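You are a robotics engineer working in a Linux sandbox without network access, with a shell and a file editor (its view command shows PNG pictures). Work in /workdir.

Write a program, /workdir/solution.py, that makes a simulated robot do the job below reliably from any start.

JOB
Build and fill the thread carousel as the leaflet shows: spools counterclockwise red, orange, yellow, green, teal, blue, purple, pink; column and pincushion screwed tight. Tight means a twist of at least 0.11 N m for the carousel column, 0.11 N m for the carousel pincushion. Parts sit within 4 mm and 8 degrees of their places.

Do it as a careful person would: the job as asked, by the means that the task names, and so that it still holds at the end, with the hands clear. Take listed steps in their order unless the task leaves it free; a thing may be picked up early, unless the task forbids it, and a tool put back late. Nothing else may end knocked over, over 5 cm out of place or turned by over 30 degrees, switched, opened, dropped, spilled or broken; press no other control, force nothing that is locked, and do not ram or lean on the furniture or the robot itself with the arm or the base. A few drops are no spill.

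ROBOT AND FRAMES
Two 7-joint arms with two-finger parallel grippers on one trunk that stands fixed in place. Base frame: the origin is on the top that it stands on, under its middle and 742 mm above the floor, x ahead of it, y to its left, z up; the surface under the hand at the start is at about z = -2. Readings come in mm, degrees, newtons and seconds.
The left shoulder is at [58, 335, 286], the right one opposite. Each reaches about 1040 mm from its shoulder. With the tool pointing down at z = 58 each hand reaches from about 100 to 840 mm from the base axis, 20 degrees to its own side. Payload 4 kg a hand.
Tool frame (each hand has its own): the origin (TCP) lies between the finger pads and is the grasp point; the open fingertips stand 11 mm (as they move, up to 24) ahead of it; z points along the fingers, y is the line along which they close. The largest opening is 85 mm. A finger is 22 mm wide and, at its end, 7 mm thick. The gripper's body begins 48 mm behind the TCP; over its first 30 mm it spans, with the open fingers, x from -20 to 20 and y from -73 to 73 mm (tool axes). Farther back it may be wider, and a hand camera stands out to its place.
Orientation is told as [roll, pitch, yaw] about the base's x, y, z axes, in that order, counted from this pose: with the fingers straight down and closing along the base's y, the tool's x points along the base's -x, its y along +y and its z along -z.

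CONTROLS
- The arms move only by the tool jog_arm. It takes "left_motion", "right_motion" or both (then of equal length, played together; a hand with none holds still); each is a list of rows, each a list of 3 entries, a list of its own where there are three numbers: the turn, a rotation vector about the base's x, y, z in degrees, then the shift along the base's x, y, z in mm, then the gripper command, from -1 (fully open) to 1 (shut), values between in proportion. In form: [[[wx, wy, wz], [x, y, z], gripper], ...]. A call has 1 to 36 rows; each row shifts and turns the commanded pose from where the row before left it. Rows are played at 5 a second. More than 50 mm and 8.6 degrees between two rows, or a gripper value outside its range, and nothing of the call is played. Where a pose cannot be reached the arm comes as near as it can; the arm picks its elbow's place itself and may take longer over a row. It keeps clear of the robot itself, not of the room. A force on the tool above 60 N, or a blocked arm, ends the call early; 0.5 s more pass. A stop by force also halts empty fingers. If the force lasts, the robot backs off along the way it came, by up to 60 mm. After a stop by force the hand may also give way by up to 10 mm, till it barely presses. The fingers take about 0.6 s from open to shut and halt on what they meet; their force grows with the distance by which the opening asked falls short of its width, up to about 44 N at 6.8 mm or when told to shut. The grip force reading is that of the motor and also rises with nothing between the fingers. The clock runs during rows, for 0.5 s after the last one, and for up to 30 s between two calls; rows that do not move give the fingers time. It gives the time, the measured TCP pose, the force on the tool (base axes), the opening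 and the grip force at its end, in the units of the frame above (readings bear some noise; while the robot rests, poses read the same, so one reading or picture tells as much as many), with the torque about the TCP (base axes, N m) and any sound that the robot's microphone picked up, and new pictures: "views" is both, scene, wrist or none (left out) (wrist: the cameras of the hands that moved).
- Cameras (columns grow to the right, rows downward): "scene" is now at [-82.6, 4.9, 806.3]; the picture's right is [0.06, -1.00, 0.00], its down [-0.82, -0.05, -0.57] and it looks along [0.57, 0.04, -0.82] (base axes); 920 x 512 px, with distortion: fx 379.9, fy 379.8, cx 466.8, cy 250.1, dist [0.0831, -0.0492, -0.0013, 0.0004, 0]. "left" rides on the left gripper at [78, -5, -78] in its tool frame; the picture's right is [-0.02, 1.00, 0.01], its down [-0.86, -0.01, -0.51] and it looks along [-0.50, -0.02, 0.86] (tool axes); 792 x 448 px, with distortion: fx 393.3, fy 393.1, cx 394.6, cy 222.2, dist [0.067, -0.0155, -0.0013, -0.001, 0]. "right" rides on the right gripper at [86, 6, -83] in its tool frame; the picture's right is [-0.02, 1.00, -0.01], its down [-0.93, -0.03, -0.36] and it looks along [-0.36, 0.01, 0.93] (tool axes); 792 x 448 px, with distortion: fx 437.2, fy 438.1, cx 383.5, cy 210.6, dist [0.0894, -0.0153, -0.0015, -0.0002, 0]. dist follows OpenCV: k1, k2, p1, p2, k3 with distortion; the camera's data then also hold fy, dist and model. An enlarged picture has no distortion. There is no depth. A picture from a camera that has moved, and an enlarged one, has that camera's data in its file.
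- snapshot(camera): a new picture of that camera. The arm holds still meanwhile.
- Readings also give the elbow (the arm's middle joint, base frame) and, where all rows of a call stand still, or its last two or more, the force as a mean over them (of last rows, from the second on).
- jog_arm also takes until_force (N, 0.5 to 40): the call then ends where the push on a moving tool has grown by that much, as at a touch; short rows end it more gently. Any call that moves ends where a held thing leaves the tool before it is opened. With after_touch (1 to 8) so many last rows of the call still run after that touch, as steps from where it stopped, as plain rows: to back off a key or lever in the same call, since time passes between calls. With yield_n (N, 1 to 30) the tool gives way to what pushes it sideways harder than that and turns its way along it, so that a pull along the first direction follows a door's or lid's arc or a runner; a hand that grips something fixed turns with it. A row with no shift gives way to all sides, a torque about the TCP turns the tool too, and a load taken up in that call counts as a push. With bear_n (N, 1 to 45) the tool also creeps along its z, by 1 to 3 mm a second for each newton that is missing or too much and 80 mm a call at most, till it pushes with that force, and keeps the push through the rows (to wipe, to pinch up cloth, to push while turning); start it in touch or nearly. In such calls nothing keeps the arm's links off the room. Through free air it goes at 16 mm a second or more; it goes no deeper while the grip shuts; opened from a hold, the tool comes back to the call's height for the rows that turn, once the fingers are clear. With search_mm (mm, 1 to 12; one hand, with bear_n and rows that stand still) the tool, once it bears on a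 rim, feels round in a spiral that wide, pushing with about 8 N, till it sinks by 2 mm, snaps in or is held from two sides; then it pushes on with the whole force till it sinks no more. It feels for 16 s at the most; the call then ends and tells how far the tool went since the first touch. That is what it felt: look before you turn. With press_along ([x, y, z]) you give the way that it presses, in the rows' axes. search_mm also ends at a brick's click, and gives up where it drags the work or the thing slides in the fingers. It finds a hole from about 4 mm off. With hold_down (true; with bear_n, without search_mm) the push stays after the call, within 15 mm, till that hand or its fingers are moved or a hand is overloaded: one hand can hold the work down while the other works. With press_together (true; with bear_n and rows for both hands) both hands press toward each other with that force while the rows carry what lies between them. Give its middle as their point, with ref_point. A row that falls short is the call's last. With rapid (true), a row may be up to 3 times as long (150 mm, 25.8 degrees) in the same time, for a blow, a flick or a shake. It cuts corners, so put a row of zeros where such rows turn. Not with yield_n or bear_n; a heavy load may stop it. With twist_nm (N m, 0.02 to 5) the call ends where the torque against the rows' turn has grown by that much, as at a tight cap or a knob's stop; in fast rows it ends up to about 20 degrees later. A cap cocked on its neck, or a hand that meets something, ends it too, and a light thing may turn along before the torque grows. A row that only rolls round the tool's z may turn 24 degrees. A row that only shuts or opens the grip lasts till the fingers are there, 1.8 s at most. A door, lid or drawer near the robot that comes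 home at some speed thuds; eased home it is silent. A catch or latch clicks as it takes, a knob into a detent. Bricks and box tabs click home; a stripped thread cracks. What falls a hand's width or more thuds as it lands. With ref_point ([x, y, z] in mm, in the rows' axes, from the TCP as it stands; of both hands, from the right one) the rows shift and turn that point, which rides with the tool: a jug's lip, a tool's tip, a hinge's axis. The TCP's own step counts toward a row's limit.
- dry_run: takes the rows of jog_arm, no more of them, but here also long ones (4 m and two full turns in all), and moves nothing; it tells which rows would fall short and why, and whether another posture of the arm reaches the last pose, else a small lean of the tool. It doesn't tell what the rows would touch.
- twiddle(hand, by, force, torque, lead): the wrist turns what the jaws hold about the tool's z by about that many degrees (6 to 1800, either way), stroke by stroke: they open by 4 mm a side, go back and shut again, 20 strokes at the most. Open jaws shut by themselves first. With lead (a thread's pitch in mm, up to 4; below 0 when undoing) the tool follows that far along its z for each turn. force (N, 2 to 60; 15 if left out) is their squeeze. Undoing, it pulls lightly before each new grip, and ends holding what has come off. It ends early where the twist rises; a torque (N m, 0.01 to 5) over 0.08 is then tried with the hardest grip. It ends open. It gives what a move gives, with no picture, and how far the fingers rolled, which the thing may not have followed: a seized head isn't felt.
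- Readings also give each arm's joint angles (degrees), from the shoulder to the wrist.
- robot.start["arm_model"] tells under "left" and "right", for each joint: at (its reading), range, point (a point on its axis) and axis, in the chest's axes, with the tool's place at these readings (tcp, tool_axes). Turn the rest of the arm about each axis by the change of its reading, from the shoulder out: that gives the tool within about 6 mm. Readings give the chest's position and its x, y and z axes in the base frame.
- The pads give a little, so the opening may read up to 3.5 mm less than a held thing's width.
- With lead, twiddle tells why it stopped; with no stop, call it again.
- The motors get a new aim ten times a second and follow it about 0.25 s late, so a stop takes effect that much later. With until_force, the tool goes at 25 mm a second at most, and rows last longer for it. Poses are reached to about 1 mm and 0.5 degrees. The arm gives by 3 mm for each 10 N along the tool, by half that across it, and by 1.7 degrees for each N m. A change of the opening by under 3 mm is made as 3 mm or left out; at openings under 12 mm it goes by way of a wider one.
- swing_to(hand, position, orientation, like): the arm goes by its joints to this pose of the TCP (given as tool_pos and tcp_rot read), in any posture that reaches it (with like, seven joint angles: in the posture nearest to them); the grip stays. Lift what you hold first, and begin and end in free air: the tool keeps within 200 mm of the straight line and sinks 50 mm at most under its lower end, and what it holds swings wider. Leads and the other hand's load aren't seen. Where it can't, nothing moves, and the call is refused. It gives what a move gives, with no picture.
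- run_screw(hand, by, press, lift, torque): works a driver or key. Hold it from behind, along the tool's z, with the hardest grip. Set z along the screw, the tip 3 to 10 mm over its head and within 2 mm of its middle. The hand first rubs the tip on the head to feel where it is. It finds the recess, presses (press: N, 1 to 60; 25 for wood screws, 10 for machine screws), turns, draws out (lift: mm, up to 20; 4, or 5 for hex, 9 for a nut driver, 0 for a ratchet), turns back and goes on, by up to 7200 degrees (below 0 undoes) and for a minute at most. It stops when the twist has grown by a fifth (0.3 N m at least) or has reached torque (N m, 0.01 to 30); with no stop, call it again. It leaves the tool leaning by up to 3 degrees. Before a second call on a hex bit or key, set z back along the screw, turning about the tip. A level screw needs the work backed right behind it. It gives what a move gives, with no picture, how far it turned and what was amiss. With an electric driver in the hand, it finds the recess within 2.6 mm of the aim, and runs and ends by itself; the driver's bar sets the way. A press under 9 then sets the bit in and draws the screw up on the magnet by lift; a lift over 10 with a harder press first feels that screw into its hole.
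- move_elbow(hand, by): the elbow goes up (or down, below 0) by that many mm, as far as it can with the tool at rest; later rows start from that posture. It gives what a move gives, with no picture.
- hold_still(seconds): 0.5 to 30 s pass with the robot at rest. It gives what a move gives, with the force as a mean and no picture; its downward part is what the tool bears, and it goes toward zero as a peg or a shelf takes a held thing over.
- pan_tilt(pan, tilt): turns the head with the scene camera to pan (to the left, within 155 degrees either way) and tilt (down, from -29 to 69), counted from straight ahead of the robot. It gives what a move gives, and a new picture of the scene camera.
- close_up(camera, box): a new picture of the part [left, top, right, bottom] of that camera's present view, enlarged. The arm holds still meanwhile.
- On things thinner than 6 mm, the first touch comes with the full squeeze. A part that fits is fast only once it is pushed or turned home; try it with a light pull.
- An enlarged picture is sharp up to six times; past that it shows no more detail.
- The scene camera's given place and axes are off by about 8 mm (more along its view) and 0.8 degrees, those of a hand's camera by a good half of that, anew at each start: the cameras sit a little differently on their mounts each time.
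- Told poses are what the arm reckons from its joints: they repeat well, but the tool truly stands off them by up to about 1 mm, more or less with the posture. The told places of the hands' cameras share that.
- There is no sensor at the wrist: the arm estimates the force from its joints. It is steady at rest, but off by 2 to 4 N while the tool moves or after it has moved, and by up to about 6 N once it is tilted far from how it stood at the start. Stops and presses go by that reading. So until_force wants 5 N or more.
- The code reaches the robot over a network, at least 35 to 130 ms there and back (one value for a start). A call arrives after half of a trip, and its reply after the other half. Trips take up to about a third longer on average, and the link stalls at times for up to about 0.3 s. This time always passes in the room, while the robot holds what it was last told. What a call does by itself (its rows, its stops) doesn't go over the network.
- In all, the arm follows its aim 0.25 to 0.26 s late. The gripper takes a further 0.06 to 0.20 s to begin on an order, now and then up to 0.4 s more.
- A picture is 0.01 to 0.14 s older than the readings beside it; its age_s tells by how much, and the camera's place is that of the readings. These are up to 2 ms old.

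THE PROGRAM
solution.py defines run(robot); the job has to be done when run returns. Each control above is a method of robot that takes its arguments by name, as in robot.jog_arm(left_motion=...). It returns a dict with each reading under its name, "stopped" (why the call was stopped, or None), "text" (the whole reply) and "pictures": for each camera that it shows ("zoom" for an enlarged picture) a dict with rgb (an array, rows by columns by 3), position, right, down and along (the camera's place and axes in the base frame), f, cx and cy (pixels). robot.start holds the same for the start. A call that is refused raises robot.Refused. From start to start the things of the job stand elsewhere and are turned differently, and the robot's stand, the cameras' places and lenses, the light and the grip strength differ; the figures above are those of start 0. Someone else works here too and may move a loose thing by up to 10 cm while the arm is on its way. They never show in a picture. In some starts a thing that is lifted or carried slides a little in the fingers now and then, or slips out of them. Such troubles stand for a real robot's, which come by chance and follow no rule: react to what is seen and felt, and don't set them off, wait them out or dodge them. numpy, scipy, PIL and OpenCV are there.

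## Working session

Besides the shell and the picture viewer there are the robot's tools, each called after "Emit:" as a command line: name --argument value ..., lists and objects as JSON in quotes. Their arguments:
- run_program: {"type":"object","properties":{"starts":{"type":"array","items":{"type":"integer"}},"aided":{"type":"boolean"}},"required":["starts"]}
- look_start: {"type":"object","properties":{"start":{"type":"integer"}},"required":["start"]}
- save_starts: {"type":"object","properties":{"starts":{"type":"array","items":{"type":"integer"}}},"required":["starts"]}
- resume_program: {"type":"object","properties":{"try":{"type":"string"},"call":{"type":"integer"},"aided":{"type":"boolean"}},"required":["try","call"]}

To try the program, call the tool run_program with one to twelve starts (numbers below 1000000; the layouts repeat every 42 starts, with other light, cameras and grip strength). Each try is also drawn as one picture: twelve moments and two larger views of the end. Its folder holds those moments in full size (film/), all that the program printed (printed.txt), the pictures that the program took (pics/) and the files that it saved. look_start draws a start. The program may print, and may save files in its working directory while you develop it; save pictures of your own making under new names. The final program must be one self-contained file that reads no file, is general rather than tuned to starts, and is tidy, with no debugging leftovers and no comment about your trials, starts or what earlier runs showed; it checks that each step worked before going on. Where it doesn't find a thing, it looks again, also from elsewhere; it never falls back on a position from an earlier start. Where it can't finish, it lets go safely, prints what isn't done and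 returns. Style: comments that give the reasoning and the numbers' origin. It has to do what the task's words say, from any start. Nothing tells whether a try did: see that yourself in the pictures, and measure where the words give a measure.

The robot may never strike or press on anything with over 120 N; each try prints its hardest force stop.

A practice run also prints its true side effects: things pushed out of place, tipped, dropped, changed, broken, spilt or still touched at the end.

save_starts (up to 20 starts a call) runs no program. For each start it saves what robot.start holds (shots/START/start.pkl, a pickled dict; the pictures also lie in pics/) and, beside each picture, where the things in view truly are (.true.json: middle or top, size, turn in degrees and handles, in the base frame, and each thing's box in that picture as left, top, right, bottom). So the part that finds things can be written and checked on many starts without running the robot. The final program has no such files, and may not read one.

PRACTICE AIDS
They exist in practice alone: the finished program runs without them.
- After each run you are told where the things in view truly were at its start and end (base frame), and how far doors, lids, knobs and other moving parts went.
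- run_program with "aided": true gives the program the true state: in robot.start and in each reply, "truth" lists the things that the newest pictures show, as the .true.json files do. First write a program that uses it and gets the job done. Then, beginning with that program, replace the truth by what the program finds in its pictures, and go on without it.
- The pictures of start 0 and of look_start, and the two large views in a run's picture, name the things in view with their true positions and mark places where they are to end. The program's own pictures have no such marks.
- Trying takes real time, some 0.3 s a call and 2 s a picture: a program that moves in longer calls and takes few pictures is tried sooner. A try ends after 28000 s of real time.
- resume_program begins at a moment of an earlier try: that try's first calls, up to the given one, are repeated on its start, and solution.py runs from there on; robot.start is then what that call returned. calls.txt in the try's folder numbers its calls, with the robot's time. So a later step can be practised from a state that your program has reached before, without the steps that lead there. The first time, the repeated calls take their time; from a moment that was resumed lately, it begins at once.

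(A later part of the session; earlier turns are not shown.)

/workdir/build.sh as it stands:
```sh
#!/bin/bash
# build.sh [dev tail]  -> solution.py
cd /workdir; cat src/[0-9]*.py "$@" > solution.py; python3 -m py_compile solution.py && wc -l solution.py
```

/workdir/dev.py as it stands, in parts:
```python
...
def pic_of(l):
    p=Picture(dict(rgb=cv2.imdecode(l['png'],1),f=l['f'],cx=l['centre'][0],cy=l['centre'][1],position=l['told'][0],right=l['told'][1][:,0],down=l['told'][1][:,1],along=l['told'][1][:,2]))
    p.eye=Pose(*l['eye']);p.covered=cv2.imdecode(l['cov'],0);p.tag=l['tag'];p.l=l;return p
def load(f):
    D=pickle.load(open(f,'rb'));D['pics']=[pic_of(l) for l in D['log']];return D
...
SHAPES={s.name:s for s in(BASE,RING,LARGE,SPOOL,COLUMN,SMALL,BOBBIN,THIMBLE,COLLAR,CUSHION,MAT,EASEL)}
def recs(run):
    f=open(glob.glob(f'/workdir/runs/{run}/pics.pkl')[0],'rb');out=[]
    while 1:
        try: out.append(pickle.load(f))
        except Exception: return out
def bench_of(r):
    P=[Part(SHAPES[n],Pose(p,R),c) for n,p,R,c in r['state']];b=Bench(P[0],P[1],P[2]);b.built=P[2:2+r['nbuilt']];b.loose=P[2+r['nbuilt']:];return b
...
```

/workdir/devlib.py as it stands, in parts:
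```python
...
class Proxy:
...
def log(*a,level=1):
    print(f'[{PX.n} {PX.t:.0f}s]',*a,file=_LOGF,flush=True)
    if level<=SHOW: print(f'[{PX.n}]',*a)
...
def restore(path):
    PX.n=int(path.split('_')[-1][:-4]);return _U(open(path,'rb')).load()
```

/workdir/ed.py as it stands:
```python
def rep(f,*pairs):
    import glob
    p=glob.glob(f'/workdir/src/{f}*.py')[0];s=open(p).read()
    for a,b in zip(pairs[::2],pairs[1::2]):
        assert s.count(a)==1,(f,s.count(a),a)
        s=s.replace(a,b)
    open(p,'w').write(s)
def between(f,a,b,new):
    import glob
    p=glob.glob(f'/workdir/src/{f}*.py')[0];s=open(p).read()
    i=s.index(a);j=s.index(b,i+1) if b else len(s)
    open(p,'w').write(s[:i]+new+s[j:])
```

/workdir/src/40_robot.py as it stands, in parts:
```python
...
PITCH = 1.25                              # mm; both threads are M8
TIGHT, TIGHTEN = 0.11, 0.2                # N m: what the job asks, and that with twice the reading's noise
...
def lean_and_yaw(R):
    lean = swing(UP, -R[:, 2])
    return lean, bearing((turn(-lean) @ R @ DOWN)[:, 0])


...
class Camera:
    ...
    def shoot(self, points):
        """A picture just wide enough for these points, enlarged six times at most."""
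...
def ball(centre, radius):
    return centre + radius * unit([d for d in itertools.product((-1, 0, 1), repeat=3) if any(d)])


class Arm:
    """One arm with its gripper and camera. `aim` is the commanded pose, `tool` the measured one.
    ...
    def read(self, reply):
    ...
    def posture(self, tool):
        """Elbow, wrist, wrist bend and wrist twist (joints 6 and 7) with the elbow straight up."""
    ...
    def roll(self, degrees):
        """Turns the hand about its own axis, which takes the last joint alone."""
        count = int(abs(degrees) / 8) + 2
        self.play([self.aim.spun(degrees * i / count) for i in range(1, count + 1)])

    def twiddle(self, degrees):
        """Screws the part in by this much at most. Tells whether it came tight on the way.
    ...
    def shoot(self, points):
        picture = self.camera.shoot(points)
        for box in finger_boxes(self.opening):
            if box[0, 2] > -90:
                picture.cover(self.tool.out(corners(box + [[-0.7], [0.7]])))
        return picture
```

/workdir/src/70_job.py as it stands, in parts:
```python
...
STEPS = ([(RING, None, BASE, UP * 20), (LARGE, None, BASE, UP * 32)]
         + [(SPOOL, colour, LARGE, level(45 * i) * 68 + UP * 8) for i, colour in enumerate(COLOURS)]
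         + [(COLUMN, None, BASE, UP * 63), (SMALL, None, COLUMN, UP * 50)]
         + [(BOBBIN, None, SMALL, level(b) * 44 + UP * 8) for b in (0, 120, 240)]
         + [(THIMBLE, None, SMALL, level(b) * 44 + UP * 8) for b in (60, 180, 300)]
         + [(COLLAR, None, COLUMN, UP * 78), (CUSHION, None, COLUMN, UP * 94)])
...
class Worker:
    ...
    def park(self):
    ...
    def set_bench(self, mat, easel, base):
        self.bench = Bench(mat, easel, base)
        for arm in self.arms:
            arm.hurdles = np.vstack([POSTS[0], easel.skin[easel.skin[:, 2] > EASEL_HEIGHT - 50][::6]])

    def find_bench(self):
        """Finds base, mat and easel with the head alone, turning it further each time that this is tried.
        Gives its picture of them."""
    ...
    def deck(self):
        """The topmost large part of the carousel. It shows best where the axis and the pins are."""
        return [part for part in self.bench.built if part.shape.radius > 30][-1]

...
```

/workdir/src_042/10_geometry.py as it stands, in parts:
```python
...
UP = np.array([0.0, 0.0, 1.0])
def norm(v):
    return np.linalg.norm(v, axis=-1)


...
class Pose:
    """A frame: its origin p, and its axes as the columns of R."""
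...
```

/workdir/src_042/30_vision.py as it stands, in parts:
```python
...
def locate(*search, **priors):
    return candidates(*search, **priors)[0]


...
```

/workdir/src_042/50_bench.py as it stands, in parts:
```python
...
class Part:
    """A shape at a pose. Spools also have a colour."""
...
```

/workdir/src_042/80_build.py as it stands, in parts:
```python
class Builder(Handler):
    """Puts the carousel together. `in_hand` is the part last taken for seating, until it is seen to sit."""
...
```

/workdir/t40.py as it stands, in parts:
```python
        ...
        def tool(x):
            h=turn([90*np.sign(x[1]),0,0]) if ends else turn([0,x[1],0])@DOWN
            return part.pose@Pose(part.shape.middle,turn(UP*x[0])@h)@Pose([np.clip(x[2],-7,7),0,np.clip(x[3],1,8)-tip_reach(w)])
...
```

```bash
cd /workdir && cat > t82.py <<'E'
from dev import *
class Rb:
    def __init__(s,st): s.start=st
for s in sorted(map(int,__import__('os').listdir('shots'))):
    st=pickle.load(open(f'shots/{s}/start.pkl','rb'))
    o=[]
    for side in('left','right'):
        a=Arm(Rb(st),side);e,w,b,tw=a.posture(a.tool)
        way=a.way(a.tool,a.home);ys=np.unwrap(np.radians([lean_and_yaw(p.R)[1] for p in [a.tool]+way]));spin=np.degrees(ys[-1]-ys[0])
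        o.append(f"{a.tool.p.round().astype(int)} y{lean_and_yaw(a.tool.R)[1]:.0f} j{a.joints.round().astype(int).tolist()} tw{tw:.0f} spin{spin:.0f}")
    print(s,*o)
E
timeout 200 python3 t82.py
```

```text
0 [523 242 274] y0 j[-22, 34, -57, 81, 29, 80, 145] tw-169 spin180 [ 429 -164  306] y0 j[-8, 19, -45, 90, 14, 77, 142] tw155 spin-180
1 [437 324 323] y-0 j[-52, 37, -93, 92, 37, 91, 139] tw-178 spin180 [457 -52 274] y0 j[25, 26, -15, 80, 7, 75, 140] tw144 spin-180
2 [389 246 353] y0 j[128, -32, 76, 96, 31, 93, 128] tw-166 spin180 [ 439 -138  311] y-0 j[0, 20, -38, 86, 13, 78, 141] tw152 spin-180
3 [450 306 317] y0 j[-47, 37, -89, 90, 37, 89, 138] tw-176 spin180 [368 -80 323] y0 j[26, 13, -16, 89, 4, 78, 137] tw140 spin-180
4 [521 349 299] y-0 j[24, 24, 41, 82, -16, 79, -163] tw178 spin-180 [ 429 -164  350] y0 j[-6, 17, -40, 83, 11, 84, 145] tw155 spin-180
5 [431 160 306] y0 j[0, 17, -34, 89, 10, 76, 146] tw-155 spin180 [ 489 -236  279] y0 j[-20, 26, -48, 87, 20, 76, 149] tw167 spin-180
6 [494 228 263] y0 j[-18, 28, -48, 88, 21, 74, 147] tw-166 spin180 [ 426 -172  298] y0 j[-11, 19, -46, 92, 14, 75, 143] tw156 spin-180
7 [390 245 354] y0 j[133, -41, 69, 95, 38, 100, 117] tw-166 spin180 [ 437 -143  261] y0 j[0, 22, -36, 93, 14, 70, 141] tw153 spin-180
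8 [422 182 312] y0 j[-7, 15, -37, 91, 10, 77, 148] tw-157 spin180 [ 437 -143  329] y0 j[-1, 19, -39, 83, 12, 82, 142] tw153 spin-180
9 [426 172 309] y0 j[-6, 17, -39, 90, 11, 77, 145] tw-156 spin180 [ 412 -204  265] y0 j[-22, 19, -54, 100, 17, 69, 143] tw160 spin-180
10 [470 273 262] y0 j[-11, 19, -26, 94, 9, 69, 164] tw-171 spin180 [ 447 -107  273] y0 j[9, 24, -31, 87, 13, 73, 138] tw149 spin-180
11 [485 245 312] y0 j[-32, 37, -79, 83, 36, 89, 135] tw-168 spin180 [ 443 -124  269] y0 j[9, 22, -27, 90, 10, 71, 142] tw151 spin-180
12 [445 116 276] y0 j[6, 23, -34, 87, 13, 73, 139] tw-150 spin180 [ 426 -172  340] y0 j[-14, 19, -52, 85, 14, 83, 142] tw156 spin-180
13 [440 135 269] y-0 j[1, 22, -38, 91, 14, 72, 139] tw-152 spin180 [ 475 -264  328] y-0 j[-35, 32, -74, 83, 30, 88, 142] tw170 spin-180
14 [480 391 269] y0 j[30, 23, 55, 94, -20, 74, -151] tw172 spin-180 [ 443 -120  309] y0 j[0, 23, -43, 83, 16, 80, 137] tw151 spin-180
15 [480 317 349] y0 j[-41, 29, -70, 80, 27, 90, 153] tw-178 spin180 [373 -46 336] y0 j[36, 16, -8, 83, 2, 82, 136] tw137 spin-180
16 [552 406 262] y0 j[22, 35, 55, 80, -28, 80, -147] tw172 spin-180 [459 -29 251] y0 j[33, 29, -7, 79, 3, 72, 140] tw142 spin-180
17 [405 216 355] y-0 j[-1, 8, -22, 89, 3, 83, 159] tw-161 spin180 [ 488 -239  311] y0 j[-20, 25, -50, 83, 19, 81, 150] tw167 spin-180
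18 [446 111 304] y-0 j[7, 22, -34, 83, 12, 78, 139] tw-150 spin180 [ 472 -270  292] y0 j[-36, 32, -73, 89, 31, 81, 142] tw171 spin-180
19 [408 211 320] y-0 j[-12, 12, -38, 94, 7, 77, 154] tw-161 spin180 [ 420 -189  272] y0 j[-18, 20, -52, 97, 17, 71, 141] tw158 spin-180
25 [382 255 330] y-0 j[125, -34, 75, 100, 32, 90, 127] tw-167 spin180 [457 -55 269] y0 j[23, 27, -19, 80, 9, 74, 138] tw145 spin-180
67 [429 333 340] y0 j[124, -45, 72, 93, 43, 100, 131] tw179 spin-180 [536 -92 280] y0 j[10, 35, -31, 67, 17, 82, 141] tw153 spin-180
109 [455 298 271] y0 j[-44, 35, -79, 95, 35, 79, 140] tw-175 spin180 [455 -62 285] y0 j[24, 25, -16, 79, 7, 76, 140] tw145 spin-180
151 [534 422 301] y0 j[21, 31, 55, 78, -25, 84, -148] tw170 spin-180 [453 -80 288] y0 j[16, 25, -25, 81, 11, 77, 138] tw147 spin-180
2001 [431 160 275] y-0 j[-4, 20, -39, 93, 13, 72, 142] tw-155 spin180 [ 475 -262  336] y-0 j[-34, 30, -72, 82, 28, 88, 144] tw170 spin-180
2002 [425 177 267] y0 j[-10, 19, -43, 96, 14, 70, 143] tw-157 spin180 [ 432 -156  308] y0 j[-7, 20, -44, 88, 14, 78, 141] tw154 spin-180
2003 [404 218 354] y-0 j[-6, 8, -28, 90, 4, 83, 158] tw-161 spin180 [ 434 -150  355] y-0 j[-5, 19, -43, 80, 13, 86, 142] tw154 spin-180
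2004 [383 254 348] y-0 j[124, -32, 74, 98, 31, 92, 128] tw-167 spin180 [454 -72 258] y0 j[18, 26, -23, 84, 11, 72, 138] tw146 spin-180
2005 [431 159 304] y0 j[1, 17, -32, 90, 9, 76, 146] tw-155 spin180 [ 430 -162  330] y-0 j[-6, 18, -41, 86, 12, 81, 144] tw155 spin-180
2006 [349 298 354] y-0 j[97, -20, 68, 102, 19, 86, 148] tw-174 spin180 [374 -35 360] y0 j[41, 16, -3, 78, 1, 86, 136] tw136 spin-180
2007 [472 270 273] y0 j[-30, 26, -56, 92, 22, 74, 150] tw-171 spin180 [ 441 -128  288] y-0 j[6, 21, -31, 87, 11, 75, 142] tw151 spin-180
2008 [433 153 294] y-0 j[0, 19, -35, 90, 11, 75, 144] tw-154 spin180 [ 477 -261  334] y0 j[-34, 30, -71, 82, 28, 88, 144] tw170 spin-180
2009 [440 134 259] y0 j[2, 23, -36, 92, 14, 70, 139] tw-152 spin180 [ 374 -268  334] y0 j[119, -31, 74, 101, 30, 88, 131] tw169 spin-180
2010 [434 152 337] y0 j[5, 16, -28, 84, 8, 82, 147] tw-154 spin180 [ 412 -205  336] y0 j[-14, 12, -42, 91, 8, 80, 152] tw160 spin-180
2011 [418 193 344] y0 j[-30, 25, -75, 87, 24, 86, 134] tw-159 spin180 [ 482 -251  306] y-0 j[-30, 31, -67, 85, 28, 83, 143] tw169 spin-180
2012 [425 177 331] y0 j[-16, 18, -52, 87, 15, 81, 143] tw-157 spin180 [ 495 -224  298] y0 j[-23, 31, -61, 82, 27, 82, 142] tw166 spin-180
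2013 [435 150 307] y0 j[1, 19, -34, 88, 11, 77, 144] tw-154 spin180 [ 439 -137  342] y-0 j[1, 20, -38, 80, 12, 84, 142] tw152 spin-180
2014 [499 213 278] y0 j[-19, 31, -56, 84, 26, 78, 142] tw-165 spin180 [ 434 -153  332] y0 j[-3, 18, -40, 84, 12, 82, 143] tw154 spin-180
2015 [489 236 269] y0 j[-22, 29, -53, 88, 24, 75, 146] tw-167 spin180 [ 425 -172  328] y-0 j[-7, 16, -40, 88, 10, 80, 146] tw156 spin-180
2016 [411 206 350] y0 j[-12, 11, -38, 89, 7, 83, 153] tw-160 spin180 [ 433 -156  292] y0 j[-4, 20, -40, 90, 13, 75, 142] tw154 spin-180
```

```bash
cd /workdir && diff -r src src_042; python3 - <<'E'
from ed import *
rep('70','''        for arm in self.arms:
            self.active = arm
''','''        for arm in self.arms:
            # From near the end of its twist, a wrist might set out the wrong way round.
            arm.roll(-arm.roll_sign * arm.joints[6] / 3)
            self.active = arm
''')
E
cat > tail_home.py <<'E'
def run(robot):
    global PX
    PX=Proxy(robot)
    job=Builder(PX)
    for arm in job.arms:
        j=arm.joints
        try:
            arm.roll(-arm.roll_sign * arm.joints[6] / 3)
            job.active=arm;job.park()
        except BaseException: log(traceback.format_exc()[-200:],level=0)
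        log(j.round(),arm.joints.round())
    raise RuntimeError('probe only')
E
./build.sh devlib.py tail_home.py
```

```text
diff -r src/40_robot.py src_042/40_robot.py
156,157c156
<         if any(norm(tool.p - old.p) < 30 and norm(rotvec_of(tool.R @ old.R.T)) < 20
<                for old in self.barred if old is not self.home):
---
>         if any(norm(tool.p - old.p) < 30 and norm(rotvec_of(tool.R @ old.R.T)) < 20 for old in self.barred):
diff -r src/70_job.py src_042/70_job.py
40,41d39
<             # Before the bench is known the hands keep to their home's height at least, which is over the easel.
<             risen = arm.aim.shifted(UP * max(arm.home.p[2] - arm.aim.p[2], 0))
43c41
<                 arm.go_home(*plan_route(arm, arm.home, self.bench) if self.bench else [risen])
---
>                 arm.go_home(*plan_route(arm, arm.home, self.bench))
90,91c88
<             self.active = arm
<             self.park()
---
>             arm.go_home(arm.aim.shifted(UP * max(arm.home.p[2] - arm.aim.p[2], 0)))
2159 solution.py
```

Emit:
run_program --starts '[67,2006,2009,151,7,1]' --aided true

```text
start 67: the program crashed; ended at 22 s after 5 calls; force stops 0; side effects: none; picture: runs/044_start67/film.png
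truly, at the start (base frame, mm): carousel base middle [491.0, 110.0, 40.0], turned 104.0 degrees; bearing ring middle [663.0, -189.0, 9.0], turned 120.0 degrees; large turntable middle [479.0, -146.0, 23.0], turned -14.0 degrees; carousel spool middle [529.0, 436.0, 25.0], turned -27.0 degrees; carousel spool middle [496.0, 358.0, 25.0], turned -10.0 degrees; carousel spool middle [566.0, 303.0, 25.0], turned 114.0 degrees; carousel spool middle [607.0, 251.0, 25.0], turned -76.0 degrees; carousel spool middle [610.0, 426.0, 25.0], turned 74.0 degrees; carousel spool middle [579.0, 366.0, 25.0], turned 60.0 degrees; carousel spool middle [455.0, 287.0, 25.0], turned 38.0 degrees; carousel spool middle [470.0, 228.0, 25.0], turned -15.0 degrees; small turntable middle [363.0, 400.0, 17.0], turned 79.0 degrees; carousel bobbin middle [583.0, -57.0, 9.0], turned -122.0 degrees; carousel thimble middle [369.0, 167.0, 14.0], turned 72.0 degrees; carousel bobbin middle [615.0, -77.0, 9.0], turned -131.0 degrees; carousel thimble middle [403.0, 272.0, 14.0], turned -54.0 degrees
truly, at the end (base frame, mm): carousel base middle [491.0, 110.0, 40.0], turned 104.0 degrees; bearing ring middle [663.0, -189.0, 9.0], turned 120.0 degrees; large turntable middle [479.0, -146.0, 23.0], turned -14.0 degrees; carousel spool middle [529.0, 436.0, 25.0], turned -27.0 degrees; carousel spool middle [496.0, 358.0, 25.0], turned -10.0 degrees; carousel spool middle [566.0, 303.0, 25.0], turned 114.0 degrees; carousel spool middle [607.0, 251.0, 25.0], turned -76.0 degrees; carousel spool middle [610.0, 426.0, 25.0], turned 74.0 degrees; carousel spool middle [579.0, 366.0, 25.0], turned 60.0 degrees; carousel spool middle [455.0, 287.0, 25.0], turned 38.0 degrees; carousel spool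 middle [470.0, 228.0, 25.0], turned -15.0 degrees; small turntable middle [363.0, 400.0, 17.0], turned 79.0 degrees; carousel bobbin middle [583.0, -57.0, 9.0], turned -122.0 degrees; carousel thimble middle [369.0, 167.0, 14.0], turned 72.0 degrees; carousel bobbin middle [615.0, -77.0, 9.0], turned -131.0 degrees; carousel thimble middle [403.0, 272.0, 14.0], turned -54.0 degrees
Traceback (most recent call last):
  File "solution.py", line 2159, in run
    raise RuntimeError('probe only')
RuntimeError: probe only

start 2006: the program crashed; ended at 21 s after 5 calls; force stops 0; side effects: none; picture: runs/044_start2006/film.png
truly, at the start (base frame, mm): carousel base middle [450.0, 120.0, 47.0], turned 69.0 degrees; bearing ring middle [608.0, -125.0, 16.0], turned 165.0 degrees; large turntable middle [475.0, -190.0, 30.0], turned -106.0 degrees; carousel spool middle [599.0, 308.0, 32.0], turned 94.0 degrees; carousel spool middle [628.0, 495.0, 14.0], turned -33.0 degrees; carousel spool middle [524.0, 449.0, 32.0], turned 91.0 degrees; carousel spool middle [570.0, 403.0, 32.0], turned 156.0 degrees; carousel spool middle [488.0, 351.0, 32.0], turned -112.0 degrees; carousel spool middle [592.0, -25.0, 32.0], turned 7.0 degrees; carousel spool middle [618.0, 90.0, 32.0], turned 75.0 degrees; carousel spool middle [560.0, 345.0, 32.0], turned 24.0 degrees; small turntable middle [383.0, 377.0, 24.0], turned -82.0 degrees; carousel bobbin middle [315.0, 140.0, 10.0], turned 101.0 degrees; carousel thimble middle [431.0, -64.0, 21.0], turned -24.0 degrees; carousel bobbin middle [584.0, -279.0, 16.0], turned -148.0 degrees; carousel thimble middle [351.0, 227.0, 21.0], turned -151.0 degrees
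truly, at the end (base frame, mm): carousel base middle [450.0, 120.0, 47.0], turned 69.0 degrees; bearing ring middle [608.0, -125.0, 16.0], turned 165.0 degrees; large turntable middle [475.0, -190.0, 30.0], turned -106.0 degrees; carousel spool middle [599.0, 308.0, 32.0], turned 94.0 degrees; carousel spool middle [628.0, 495.0, 14.0], turned -33.0 degrees; carousel spool middle [524.0, 449.0, 32.0], turned 91.0 degrees; carousel spool middle [570.0, 403.0, 32.0], turned 156.0 degrees; carousel spool middle [488.0, 351.0, 32.0], turned -112.0 degrees; carousel spool middle [592.0, -25.0, 32.0], turned 7.0 degrees; carousel spool middle [618.0, 90.0, 32.0], turned 75.0 degrees; carousel spool middle [560.0, 345.0, 32.0], turned 24.0 degrees; small turntable middle [383.0, 377.0, 24.0], turned -82.0 degrees; carousel bobbin middle [315.0, 140.0, 10.0], turned 101.0 degrees; carousel thimble middle [431.0, -64.0, 21.0], turned -24.0 degrees; carousel bobbin middle [584.0, -279.0, 16.0], turned -148.0 degrees; carousel thimble middle [351.0, 227.0, 21.0], turned -151.0 degrees
Traceback (most recent call last):
  File "solution.py", line 2159, in run
    raise RuntimeError('probe only')
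RuntimeError: probe only

start 2009: the program crashed; ended at 23 s after 5 calls; force stops 0; side effects: none; picture: runs/044_start2009/film.png
truly, at the start (base frame, mm): carousel base middle [487.0, -105.0, 40.0], turned 82.0 degrees; bearing ring middle [592.0, -454.0, 9.0], turned -44.0 degrees; large turntable middle [468.0, -364.0, 23.0], turned -123.0 degrees; carousel spool middle [384.0, 125.0, 25.0], turned 72.0 degrees; carousel spool middle [543.0, 59.0, 25.0], turned -61.0 degrees; carousel spool middle [486.0, 69.0, 25.0], turned 126.0 degrees; carousel spool middle [602.0, 232.0, 25.0], turned -3.0 degrees; carousel spool middle [612.0, 57.0, 25.0], turned 159.0 degrees; carousel spool middle [447.0, 103.0, 25.0], turned -115.0 degrees; carousel spool middle [501.0, 145.0, 25.0], turned 155.0 degrees; carousel spool middle [542.0, 225.0, 25.0], turned 162.0 degrees; small turntable middle [392.0, 258.0, 17.0], turned 19.0 degrees; carousel bobbin middle [540.0, -187.0, 9.0], turned -95.0 degrees; carousel thimble middle [452.0, -232.0, 14.0], turned -144.0 degrees; carousel bobbin middle [369.0, -190.0, 9.0], turned 128.0 degrees; carousel thimble middle [675.0, 28.0, 2.0], turned 75.0 degrees
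truly, at the end (base frame, mm): carousel base middle [487.0, -105.0, 40.0], turned 82.0 degrees; bearing ring middle [592.0, -454.0, 9.0], turned -44.0 degrees; large turntable middle [468.0, -364.0, 23.0], turned -123.0 degrees; carousel spool middle [384.0, 125.0, 25.0], turned 72.0 degrees; carousel spool middle [543.0, 59.0, 25.0], turned -61.0 degrees; carousel spool middle [486.0, 69.0, 25.0], turned 126.0 degrees; carousel spool middle [602.0, 232.0, 25.0], turned -3.0 degrees; carousel spool middle [612.0, 57.0, 25.0], turned 159.0 degrees; carousel spool middle [447.0, 103.0, 25.0], turned -115.0 degrees; carousel spool middle [501.0, 145.0, 25.0], turned 155.0 degrees; carousel spool middle [542.0, 225.0, 25.0], turned 162.0 degrees; small turntable middle [392.0, 258.0, 17.0], turned 19.0 degrees; carousel bobbin middle [540.0, -187.0, 9.0], turned -95.0 degrees; carousel thimble middle [452.0, -232.0, 14.0], turned -144.0 degrees; carousel bobbin middle [369.0, -190.0, 9.0], turned 128.0 degrees; carousel thimble middle [675.0, 28.0, 2.0], turned 75.0 degrees
Traceback (most recent call last):
  File "solution.py", line 2159, in run
    raise RuntimeError('probe only')
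RuntimeError: probe only

start 151: the program crashed; ended at 16 s after 4 calls; force stops 0; side effects: none; picture: runs/044_start151/film.png
truly, at the start (base frame, mm): carousel base middle [491.0, 110.0, 40.0], turned 104.0 degrees; bearing ring middle [663.0, -189.0, 9.0], turned 120.0 degrees; large turntable middle [479.0, -146.0, 23.0], turned -14.0 degrees; carousel spool middle [529.0, 436.0, 25.0], turned -27.0 degrees; carousel spool middle [496.0, 358.0, 25.0], turned -10.0 degrees; carousel spool middle [566.0, 303.0, 25.0], turned 114.0 degrees; carousel spool middle [607.0, 251.0, 25.0], turned -76.0 degrees; carousel spool middle [610.0, 426.0, 25.0], turned 74.0 degrees; carousel spool middle [579.0, 366.0, 25.0], turned 60.0 degrees; carousel spool middle [455.0, 287.0, 25.0], turned 38.0 degrees; carousel spool middle [470.0, 228.0, 25.0], turned -15.0 degrees; small turntable middle [363.0, 400.0, 17.0], turned 79.0 degrees; carousel bobbin middle [583.0, -57.0, 9.0], turned -122.0 degrees; carousel thimble middle [369.0, 167.0, 14.0], turned 72.0 degrees; carousel bobbin middle [615.0, -77.0, 9.0], turned -131.0 degrees; carousel thimble middle [403.0, 272.0, 14.0], turned -54.0 degrees
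truly, at the end (base frame, mm): carousel base middle [491.0, 110.0, 40.0], turned 104.0 degrees; bearing ring middle [663.0, -189.0, 9.0], turned 120.0 degrees; large turntable middle [479.0, -146.0, 23.0], turned -14.0 degrees; carousel spool middle [529.0, 436.0, 25.0], turned -27.0 degrees; carousel spool middle [496.0, 358.0, 25.0], turned -10.0 degrees; carousel spool middle [566.0, 303.0, 25.0], turned 114.0 degrees; carousel spool middle [607.0, 251.0, 25.0], turned -76.0 degrees; carousel spool middle [610.0, 426.0, 25.0], turned 74.0 degrees; carousel spool middle [579.0, 366.0, 25.0], turned 60.0 degrees; carousel spool middle [455.0, 287.0, 25.0], turned 38.0 degrees; carousel spool middle [470.0, 228.0, 25.0], turned -15.0 degrees; small turntable middle [363.0, 400.0, 17.0], turned 79.0 degrees; carousel bobbin middle [583.0, -57.0, 9.0], turned -122.0 degrees; carousel thimble middle [369.0, 167.0, 14.0], turned 72.0 degrees; carousel bobbin middle [615.0, -77.0, 9.0], turned -131.0 degrees; carousel thimble middle [403.0, 272.0, 14.0], turned -54.0 degrees
Traceback (most recent call last):
  File "solution.py", line 2159, in run
    raise RuntimeError('probe only')
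RuntimeError: probe only

start 7: the program crashed; ended at 23 s after 5 calls; force stops 0; side effects: none; picture: runs/044_start7/film.png
truly, at the start (base frame, mm): carousel base middle [477.0, 79.0, 42.0], turned 92.0 degrees; bearing ring middle [597.0, -284.0, 10.0], turned 7.0 degrees; large turntable middle [413.0, -236.0, 24.0], turned 139.0 degrees; carousel spool middle [483.0, 336.0, 26.0], turned 58.0 degrees; carousel spool middle [514.0, 432.0, 26.0], turned 64.0 degrees; carousel spool middle [341.0, 292.0, 26.0], turned -90.0 degrees; carousel spool middle [619.0, 51.0, 26.0], turned 75.0 degrees; carousel spool middle [569.0, 274.0, 26.0], turned 31.0 degrees; carousel spool middle [487.0, 278.0, 26.0], turned 54.0 degrees; carousel spool middle [454.0, 237.0, 26.0], turned 62.0 degrees; carousel spool middle [520.0, 217.0, 26.0], turned 109.0 degrees; small turntable middle [365.0, 367.0, 18.0], turned 46.0 degrees; carousel bobbin middle [501.0, -55.0, 10.0], turned 138.0 degrees; carousel thimble middle [624.0, 95.0, 15.0], turned 113.0 degrees; carousel bobbin middle [404.0, -105.0, 10.0], turned -6.0 degrees; carousel thimble middle [452.0, 186.0, 15.0], turned -152.0 degrees
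truly, at the end (base frame, mm): carousel base middle [477.0, 79.0, 42.0], turned 92.0 degrees; bearing ring middle [597.0, -284.0, 10.0], turned 7.0 degrees; large turntable middle [413.0, -236.0, 24.0], turned 139.0 degrees; carousel spool middle [483.0, 336.0, 26.0], turned 58.0 degrees; carousel spool middle [514.0, 432.0, 26.0], turned 64.0 degrees; carousel spool middle [341.0, 292.0, 26.0], turned -90.0 degrees; carousel spool middle [619.0, 51.0, 26.0], turned 75.0 degrees; carousel spool middle [569.0, 274.0, 26.0], turned 31.0 degrees; carousel spool middle [487.0, 278.0, 26.0], turned 54.0 degrees; carousel spool middle [454.0, 237.0, 26.0], turned 62.0 degrees; carousel spool middle [520.0, 217.0, 26.0], turned 109.0 degrees; small turntable middle [365.0, 367.0, 18.0], turned 46.0 degrees; carousel bobbin middle [501.0, -55.0, 10.0], turned 138.0 degrees; carousel thimble middle [624.0, 95.0, 15.0], turned 113.0 degrees; carousel bobbin middle [404.0, -105.0, 10.0], turned -6.0 degrees; carousel thimble middle [452.0, 186.0, 15.0], turned -152.0 degrees
Traceback (most recent call last):
  File "solution.py", line 2159, in run
    raise RuntimeError('probe only')
RuntimeError: probe only

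start 1: the program crashed; ended at 16 s after 4 calls; force stops 0; side effects: none; picture: runs/044_start1/film.png
truly, at the start (base frame, mm): carousel base middle [424.0, 61.0, 41.0], turned -92.0 degrees; bearing ring middle [592.0, -242.0, 10.0], turned 63.0 degrees; large turntable middle [415.0, -172.0, 24.0], turned 41.0 degrees; carousel spool middle [651.0, 398.0, 26.0], turned -1.0 degrees; carousel spool middle [588.0, 329.0, 26.0], turned -155.0 degrees; carousel spool middle [513.0, 516.0, 9.0], turned -5.0 degrees; carousel spool middle [522.0, 193.0, 26.0], turned -85.0 degrees; carousel spool middle [633.0, 215.0, 26.0], turned -43.0 degrees; carousel spool middle [634.0, 120.0, 26.0], turned 150.0 degrees; carousel spool middle [474.0, 375.0, 26.0], turned 26.0 degrees; carousel spool middle [668.0, 37.0, 9.0], turned -106.0 degrees; small turntable middle [385.0, 409.0, 18.0], turned -176.0 degrees; carousel bobbin middle [353.0, -32.0, 10.0], turned 178.0 degrees; carousel thimble middle [646.0, 254.0, 15.0], turned 166.0 degrees; carousel bobbin middle [608.0, -60.0, 10.0], turned 110.0 degrees; carousel thimble middle [373.0, 213.0, 15.0], turned 143.0 degrees
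truly, at the end (base frame, mm): carousel base middle [424.0, 61.0, 41.0], turned -92.0 degrees; bearing ring middle [592.0, -242.0, 10.0], turned 63.0 degrees; large turntable middle [415.0, -172.0, 24.0], turned 41.0 degrees; carousel spool middle [651.0, 398.0, 26.0], turned -1.0 degrees; carousel spool middle [588.0, 329.0, 26.0], turned -155.0 degrees; carousel spool middle [513.0, 516.0, 9.0], turned -5.0 degrees; carousel spool middle [522.0, 193.0, 26.0], turned -85.0 degrees; carousel spool middle [633.0, 215.0, 26.0], turned -43.0 degrees; carousel spool middle [634.0, 120.0, 26.0], turned 150.0 degrees; carousel spool middle [474.0, 375.0, 26.0], turned 26.0 degrees; carousel spool middle [668.0, 37.0, 9.0], turned -106.0 degrees; small turntable middle [385.0, 409.0, 18.0], turned -176.0 degrees; carousel bobbin middle [353.0, -32.0, 10.0], turned 178.0 degrees; carousel thimble middle [646.0, 254.0, 15.0], turned 166.0 degrees; carousel bobbin middle [608.0, -60.0, 10.0], turned 110.0 degrees; carousel thimble middle [373.0, 213.0, 15.0], turned 143.0 degrees
Traceback (most recent call last):
  File "solution.py", line 2159, in run
    raise RuntimeError('probe only')
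RuntimeError: probe only
```

```bash
cd /workdir && tail -n 5 runs/044_*/log.txt | cut -c1-170; grep -c '' runs/042_start63/calls.txt; python3 - <<'E'
import pickle
st=pickle.load(open('/workdir/shots/67/start.pkl','rb'))
print(st['arm_model']['right']['range'])
E
```

```text
==> runs/044_start1/log.txt <==
[2 8s] [-52.  37. -93.  92.  37.  91. 139.] [-62.  16. -45.  95.  11.  74.  15.]
[4 16s] [ 25.  26. -15.  80.   7.  75. 140.] [-0. 11. 33. 97. -6. 74. 34.]

==> runs/044_start151/log.txt <==
[2 8s] [  21.   31.   55.   78.  -25.   84. -148.] [-10.  11.  21.  96.  -4.  74.  31.]
[4 16s] [ 16.  25. -25.  81.  11.  77. 138.] [-11.  11.  19.  96.  -4.  74.  31.]

==> runs/044_start2006/log.txt <==
[3 13s] SWING [400.7 499.8 299.7] [-26.2  10.9   0.8  95.7  -0.3  73.5  26.9]
[3 13s] [ 97. -20.  68. 102.  19.  86. 148.] [-26.  11.   1.  96.  -0.  74.  27.]
[5 21s] [ 41.  16.  -3.  78.   1.  86. 136.] [ 8. 12. 43. 97. -9. 74. 37.]

==> runs/044_start2009/log.txt <==
[2 8s] [  2.  23. -36.  92.  14.  70. 139.] [-20.  11.   8.  96.  -2.  74.  29.]
[5 23s] SWING [ 400.  -499.8  300. ] [-25.3  10.6   1.5  96.   -0.1  73.2  26.8]
[5 23s] [119. -31.  74. 101.  30.  88. 131.] [-25.  11.   2.  96.  -0.  73.  27.]

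==> runs/044_start67/log.txt <==
[3 15s] SWING [400.4 500.1 299.9] [-24.7  10.9   2.3  95.6  -0.2  73.6  27.1]
[3 15s] [124. -45.  72.  93.  43. 100. 131.] [-25.  11.   2.  96.  -0.  74.  27.]
[5 22s] [ 10.  35. -31.  67.  17.  82. 141.] [-16.  11.  13.  96.  -2.  74.  29.]

==> runs/044_start7/log.txt <==
[3 15s] SWING [399.8 500.  299.7] [-25.   10.7   2.1  95.9  -0.4  73.3  27.2]
[3 15s] [133. -41.  69.  95.  38. 100. 117.] [-25.  11.   2.  96.  -0.  73.  27.]
[5 23s] [  0.  22. -36.  93.  14.  70. 141.] [-21.  11.   8.  96.  -2.  74.  29.]
533
[[-175.0, 175.0], [-126.0, 126.0], [-175.0, 175.0], [2.0, 145.0], [-175.0, 175.0], [-117.0, 117.0], [-175.0, 175.0]]
```

```bash
cd /workdir
cat > tail_tw.py <<'E'
def run(robot):
    global PX
    cv2.setNumThreads(1)
    PX=Proxy(robot)
    job=restore('/workdir/runs/042_start63/state_521.pkl')
    arm=job.active
    def rep(tag):
        p=job.head.shoot(ball(job.deck.middle+UP*20,70));cv2.imwrite(f'x_{PX.n}.png',p.rgb[...,::-1])
        log(tag,arm.tool.p,lean_and_yaw(arm.tool.R)[0][:2],'j7',arm.joints[6],'F',arm.force,'open',arm.opening,[(t['name'][9:12],t['centre'],t['tilt']) for t in PX.truth if 'bobb' in t['name'] or 'thim' in t['name'] or 'base' in t['name']])
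    rep('start')
    r=arm.read(PX.twiddle(hand=arm.side,by=1800,force=10,torque=TIGHTEN,lead=PITCH));log(r['text'][:1500])
    rep('tw')
    raise RuntimeError('probe only')
E
./build.sh devlib.py tail_tw.py
```

```text
2160 solution.py
```

Emit:
resume_program --try "042_start63" --call 521 --aided true

```text
start 63: the program crashed; ended at 1145 s after 3 calls; force stops 0; side effects: none; picture: runs/045_start63/film.png
truly, at the start (base frame, mm): carousel base middle [540.0, 68.0, 39.0], turned 78.0 degrees; bearing ring middle [557.0, -65.0, 7.0], turned -58.0 degrees; large turntable middle [440.0, -192.0, 21.0], turned -59.0 degrees; carousel spool middle [390.0, 65.0, 23.0], turned -167.0 degrees; carousel spool middle [565.0, 368.0, 23.0], turned 132.0 degrees; carousel spool middle [685.0, 475.0, 6.0], turned -177.0 degrees; carousel spool middle [397.0, 186.0, 23.0], turned 99.0 degrees; carousel spool middle [440.0, 257.0, 23.0], turned 48.0 degrees; carousel spool middle [616.0, 436.0, 23.0], turned 0.0 degrees; carousel spool middle [659.0, 118.0, 23.0], turned 74.0 degrees; carousel spool middle [393.0, 255.0, 23.0], turned -37.0 degrees; small turntable middle [417.0, 360.0, 15.0], turned -152.0 degrees; carousel bobbin middle [624.0, -267.0, 7.0], turned -11.0 degrees; carousel thimble middle [535.0, 434.0, 12.0], turned -61.0 degrees; carousel bobbin middle [646.0, -23.0, 7.0], turned -15.0 degrees; carousel thimble middle [547.0, 234.0, 12.0], turned -79.0 degrees
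truly, at the end (base frame, mm): carousel base middle [540.0, 69.0, 39.0], turned 78.0 degrees; bearing ring middle [540.0, 68.0, 27.0], turned -47.0 degrees; large turntable middle [539.0, 69.0, 53.0], turned -27.0 degrees; carousel spool middle [570.0, 129.0, 64.0], turned -146.0 degrees; carousel spool middle [519.0, 133.0, 64.0], turned 103.0 degrees; carousel spool middle [479.0, 99.0, 64.0], turned -91.0 degrees; carousel spool middle [475.0, 48.0, 64.0], turned 70.0 degrees; carousel spool middle [509.0, 9.0, 64.0], turned 28.0 degrees; carousel spool middle [560.0, 5.0, 64.0], turned -49.0 degrees; carousel spool middle [600.0, 38.0, 64.0], turned 83.0 degrees; carousel spool middle [604.0, 90.0, 64.0], turned -77.0 degrees; small turntable middle [539.0, 69.0, 128.0], turned 180.0 degrees; carousel bobbin middle [561.0, 31.0, 128.0], turned 96.0 degrees; carousel thimble middle [518.0, 31.0, 133.0], turned -11.0 degrees; carousel bobbin middle [496.0, 69.0, 128.0], turned -24.0 degrees; carousel thimble middle [583.0, 69.0, 133.0], turned -60.0 degrees
Traceback (most recent call last):
  File "solution.py", line 2160, in run
    raise RuntimeError('probe only')
RuntimeError: probe only
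```

```bash
cd /workdir; cat runs/045_start63/log.txt | cut -c1-330
```

```text
[522 0s] start [539.9  68.  187.9] [-0.2  0.2] j7 8.4 F [-0.5 -0.8  1.3] open 44.5 [('bas', [540.0, 68.0, 39.0], 0), ('bob', [561.0, 31.0, 128.0], 0), ('thi', [518.0, 31.0, 133.0], 0), ('bob', [496.0, 69.0, 128.0], 0), ('thi', [583.0, 69.0, 133.0], 0)]
[523 1145s] time: 1145.0
left_tool_pos: [400.0, 499.8, 300.3]
left_tcp_rot: [0.1, -0.2, 179.9]
left_wrist_force: [0.1, 0.0, -0.9]
left_mean force: [0.06, 0.08, -0.87]
left_torque: [-0.1, -0.07, 0.09]
left_opening: 32.4
left_finger_force: 0.1
left_joint angles: [-10.4, 10.9, 19.9, 96.1, -3.8, 73.9, 31.2]
left_elbow: [139.0, 350.0, 699.0]
right_tool_pos: [540.2, 68.0, 185.6]
right_tcp_rot: [0.3, 0.0, 46.1]
right_wrist_force: [-0.1, 0.3, 1.1]
right_mean force: [-0.31, 0.45, 1.17]
right_torque: [0.08, 0.12, 0.07]
right_opening: 64.7
right_finger_force: 0.2
right_joint angles: [51.5, 50.5, 30.3, 54.3, -23.5, 80.4, -160.7]
right_elbow: [268.1, -77.9, 551.1]
chest position: [-0.1, 0.0, 285.9]
chest axes: [[1.0, 0.0, 0.0], [0.0, 1.0, 0.0], [0.0, 0.0, 1.0]]
head pan, tilt: [-0.1, 55.0]
fingers rolled: 900.0
strokes: 6
[524 1145s] tw [540.2  68.  185.6] [0.2 0.2] j7 -160.7 F [-0.1  0.3  1.1] open 64.7 [('bas', [540.0, 69.0, 39.0], 0), ('bob', [561.0, 31.0, 128.0], 0), ('thi', [518.0, 31.0, 133.0], 0), ('bob', [496.0, 69.0, 128.0], 0), ('thi', [583.0, 69.0, 133.0], 0)]
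```

```bash
cd /workdir && sed -n '/^def trace/,/^def calibrate/p' src/30* | head -190
```

```text
def trace(picture, shape, pose, spacing, others=()):
    """The shape's lines in the picture: own points, pixels, normals and weights."""
    step = spacing / picture.scale(pose.out(shape.middle))
    own, tangents, weights = shape.outline(pose.into(picture.eye.p), step)
    points = pose.out(own)
    pixels = picture.project(points)
    along = picture.project(pose.out(own + 0.01 * step * tangents)) - pixels
    seen = picture.sees(points, others)
    weights = weights * np.minimum(norm(along) / (0.01 * spacing), 1.0)
    return own[seen], pixels[seen], unit(along[seen, ::-1] * [1, -1]), weights[seen]


def in_line(picture, shape, pose, others):
    """Those of the others that may hide some of the shape."""
    eye, middle = picture.eye.p, pose.out(shape.middle)
    sight = middle + unit(eye - middle) * np.arange(0, min(norm(eye - middle), 300), 5.0)[:, None]
    return [other for other in others if other.distance(sight).min() < shape.reach]


def edges_across(picture, pixels, normals, span):
    """Up to five edges on each normal within `span` pixels: their offsets and how sure (0..1)."""
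    shrink = max(1, int(span / 10))
    offsets = np.arange(-int(span / shrink) - 2, int(span / shrink) + 3) * shrink
    tangents = normals[:, ::-1] * [1, -1]
    line = pixels[:, None] + offsets[:, None] * normals[:, None]
    left, mid, right = (
        cv2.remap(picture.tones(shrink), (line + k * shrink * tangents[:, None]).astype(np.float32),
                  None, cv2.INTER_LINEAR, borderMode=cv2.BORDER_REPLICATE) for k in (-1.5, 0, 1.5))
    mean = (left + mid + right) / 3
    across = (((mean[:, 2:] - mean[:, :-2]) / 2) ** 2).mean(2)
    along = (((right - left)[:, 1:-1] / 3) ** 2).mean(2)
    slope = np.sqrt(across)
    a, b, c = slope[:, :-2], slope[:, 1:-1], slope[:, 2:]
    sure = (across / (across + 8 * along + FAINT ** 2))[:, 1:-1] ** 2 * ((b > a) & (b >= c))
    where = offsets[2:-2] + shrink * np.clip((c - a) / (2 * (2 * b - a - c) + 1e-9), -0.5, 0.5)
    best = np.argsort(-sure / (1 + np.abs(where) / span), 1)[:, :5]
    return np.take_along_axis(where, best, 1), np.take_along_axis(sure, best, 1)


class Fit:
    """A pose found in pictures. `score` is the share of the shape's lines that lie on edges,
    `length` how much line was in view (mm), and `matches` holds the matched points
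    with their normals, their places along these, the trust in them and their weights.

    A true fit scores about 0.5, as some lines always lack contrast, and chance about 0.15. The scores
    that the program asks for lie in between: the lower, the better the place is known beforehand.
    """

    def __init__(self, shape, pose, score=0.0, length=0.0, matches=()):
        self.shape, self.pose, self.score, self.length, self.matches = shape, pose, score, length, matches

    @property
    def pin_score(self):
        """The score of a turntable's pins and their loads alone: all that is over the disc and outside the hub."""
        if not self.matches:
            return 0.0
        own, _, _, trust, weights = self.matches
        pins = (own[:, 2] > 8.5) & (norm(own[:, :2]) > 28)
        return trust[pins].sum() / (weights[pins].sum() + 5)


def refine(pictures, shape, pose, slack=2.0, tilt=20.0, height=20.0, others=(), prior=None):
    """Draws the shape's lines onto the edges of the pictures, from up to `slack` mm away.

    `tilt` (degrees) and `height` (mm) tell how far the pose is expected to differ in these
    from `prior`, which is the starting pose unless given.
    """
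    prior = prior or pose
    stiffness = np.diag(1 / np.array([tilt, tilt, 30.0, 30.0, 30.0, height]) ** 2)
    finest = max(picture.scale(pose.out(shape.middle)) for picture in pictures)
    hiding = [in_line(picture, shape, pose, others) for picture in pictures]
    rounds = max(2, int(np.log2(max(slack * finest, 1.0))) + 1)
    for blur in np.geomspace(slack, 1.0 / finest, rounds).tolist() + [1.0 / finest]:
        middle = pose.out(shape.middle)
        found = []
        for picture, others in zip(pictures, hiding):
            scale = picture.scale(middle)
            spacing = np.clip(scale * shape.reach / 30, 3.0, 8.0)
            own, pixels, normals, weights = trace(picture, shape, pose, spacing, others)
            if len(own) < 12:
                continue
            width = max(blur * scale, 1.0)
            points = pose.out(own)
            q = picture.eye.into(points)
            pull = np.c_[normals, -(normals * q[:, :2]).sum(1) / q[:, 2]] * picture.f / q[:, 2:]
            pull = pull @ picture.eye.R.T
            jacobian = np.c_[np.radians(np.cross(points - middle, pull)), pull]
            found.append((jacobian, *edges_across(picture, pixels, normals, 2.5 * width), weights,
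                          np.full(len(own), width), weights * spacing / scale,
                          own, normals, (pixels * normals).sum(1)))
        if not found:
            return Fit(shape, pose)
        jacobian, offsets, sure, weights, widths, lengths, own, normals, places = map(np.concatenate, zip(*found))
        drift = np.r_[swing(prior.axis, pose.axis), middle - prior.out(shape.middle)]
        step = np.zeros(6)
        for narrowing in (1.0, 1.0, 0.85, 0.85, 0.7, 0.7):
            width = np.maximum(widths * narrowing, 1.0)
            near = sure * np.exp(-0.5 * ((offsets - (jacobian @ step)[:, None]) / width[:, None]) ** 2)
            aim = (near * offsets).sum(1) / (near.sum(1) + 1e-9)
            trust = weights * near.max(1)
            # Neighbouring points share their errors, so a point counts as a tenth of a measurement.
            weighted = jacobian.T * (0.1 * trust / width ** 2)
            step = np.linalg.solve(weighted @ jacobian + stiffness, weighted @ aim - stiffness @ drift)
        if not shape.period:
            step[:3] -= pose.axis * (step[:3] @ pose.axis)
        pose = pose.turned(step[:3], middle).shifted(step[3:])
    # Matches count only if they run in several directions: a table's edge fits one side of anything.
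    score = min(trust.sum(), 3 * np.sqrt(abs(np.linalg.det((normals.T * trust) @ normals)))) / weights.sum()
    return Fit(shape, pose, score, lengths.sum(), (own, normals, places + aim, trust, weights))


def sweep(picture, shape, pose, span, grain, others=()):
    """Slides the shape's lines over the picture by up to `span` mm, in steps of about
    `grain` mm. Gives the map of their agreement with its edges, and its step in pixels."""
    scale = picture.scale(pose.out(shape.middle))
    shrink = max(1, int(round(scale * grain)))
    reach = int(span * scale / shrink) + 1
    _, pixels, normals, weights = trace(picture, shape, pose, 1.5 * shrink, others)
    if len(pixels) < 12:
        return np.zeros((1, 1)), shrink
    cells = np.round(pixels / shrink).astype(int)
    low, high = cells.min(0), cells.max(0) + 1
    stencil = np.zeros((*(high - low)[::-1], 2), np.float32)
    nx, ny = normals.T
    np.add.at(stencil, tuple((cells - low).T[::-1]), np.c_[nx * nx - ny * ny, 2 * nx * ny] * weights[:, None])
    field = cv2.copyMakeBorder(picture.strokes(shrink), *[reach + 1] * 4, cv2.BORDER_CONSTANT)
    window = field[low[1] + 1:high[1] + 2 * reach + 1, low[0] + 1:high[0] + 2 * reach + 1]
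    return cv2.matchTemplate(window, stencil, cv2.TM_CCORR) / weights.sum(), shrink


def slide(picture, shape, pose, span, grain=1.0, others=()):
    """The best agreement of a sweep, and the pose, at the same height, that has it."""
    agreement, shrink = sweep(picture, shape, pose, span, grain, others)
    _, best, _, cell = cv2.minMaxLoc(agreement)
    middle = pose.out(shape.middle)
    pixel = picture.project(middle) + (np.array(cell) - len(agreement) // 2) * shrink
    return best, pose.shifted(picture.on_level(pixel, middle[2]) - middle)


def candidates(pictures, shape, guesses, span, grain=1.5, best=3, others=(), **priors):
    """The `best` fits from these guesses, each up to `span` mm off; they are sifted in the first picture."""
    hiding = in_line(pictures[0], shape, guesses[0], others)
    tries = sorted((slide(pictures[0], shape, guess, span, grain, hiding) for guess in guesses), key=lambda t: -t[0])
    fits = [refine(pictures, shape, pose, 2 * grain, others=others, **priors) for _, pose in tries[:best]]
    return sorted(fits, key=lambda fit: -fit.score)


def locate(*search, **priors):
    return candidates(*search, **priors)[0]


def calibrate(sightings, error, leeway):
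```

```bash
cd /workdir && cat > t83.py <<'E'
from dev import *
import sys
out=[]
for run in sys.argv[2:]:
    R=[r for r in recs(run) if r['tag']=='seated']
    for r in R:
        nb=r['nbuilt']
        if nb not in (6,11,14,16,20): continue
        b=bench_of(r);pic=pic_of(r['pics'][0])
        cur=Part(SHAPES[r['fit'][0]],Pose(*r['fit'][1:]));built=b.built+[cur]
        deck=[p for p in b.built if p.shape.radius>30][-1]
        for i,(sh,c,host,off) in enumerate(STEPS):
            if host is deck.shape and i!=nb-1:
                seat=deck.pose@Pose(off);there=i<nb-1
                oth=[p for k,p in enumerate(built) if k!=i+1]
                fit=locate([pic],sh,[Pose(seat.p)],3,0.8,others=oth,tilt=5.0,height=2.0)
                out.append((run,r['n'],sh.name,i,there,fit.score,fit.length,norm(fit.pose.p-seat.p),fit.pose.tilt))
pickle.dump(out,open(sys.argv[1],'wb'))
E
export OMP_NUM_THREADS=1 OPENBLAS_NUM_THREADS=1
A=$(ls runs | grep '^042' | grep -v 67); B=$(ls runs | grep '^038')
(timeout 560 python3 t83.py data/s1.pkl $A &  timeout 560 python3 t83.py data/s2.pkl $B; wait) 2>&1 | tail; cat > t84.py <<'E'
import pickle,numpy as np
O=pickle.load(open('data/s1.pkl','rb'))+pickle.load(open('data/s2.pkl','rb'))
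for sh in('spool','bobbin','thimble'):
    for there in(True,False):
        X=[o for o in O if o[2]==sh and o[4]==there]
        ok=[o for o in X if o[5]>.3 and o[7]<3.5 and o[8]<6]
        print(sh,there,len(X),'ok',len(ok),'scores',np.percentile([o[5] for o in X],[5,25,50,75,95,100]).round(2))
        if not there: print([(o[0][9:],o[1],o[3],*np.round(o[5:],2).tolist()) for o in ok])
for o in O:
    if o[0]=='042_start63' and o[1]==532: print(o[2:5],np.round(o[5:],2))
E
python3 t84.py
```

```text
spool True 225 ok 216 scores [0.38 0.55 0.62 0.67 0.72 0.77]
spool False 76 ok 0 scores [0.   0.   0.01 0.03 0.05 0.08]
[]
bobbin True 136 ok 121 scores [0.   0.51 0.6  0.67 0.75 0.92]
bobbin False 19 ok 0 scores [0.02 0.04 0.05 0.06 0.08 0.08]
[]
thimble True 60 ok 49 scores [0.   0.38 0.49 0.57 0.62 0.67]
thimble False 95 ok 0 scores [0.   0.   0.08 0.1  0.15 0.23]
[]
('bobbin', 12, True) [  0.74 145.84   0.56   0.52]
('bobbin', 13, True) [ 0.26 25.17  5.12  1.13]
('bobbin', 14, True) [  0.61 154.34   0.63   1.85]
('thimble', 15, True) [ 0.1  77.61  5.8   0.98]
('thimble', 16, True) [0. 0. 0. 0.]
('thimble', 17, True) [ 0.52 88.85  0.94  1.16]
```

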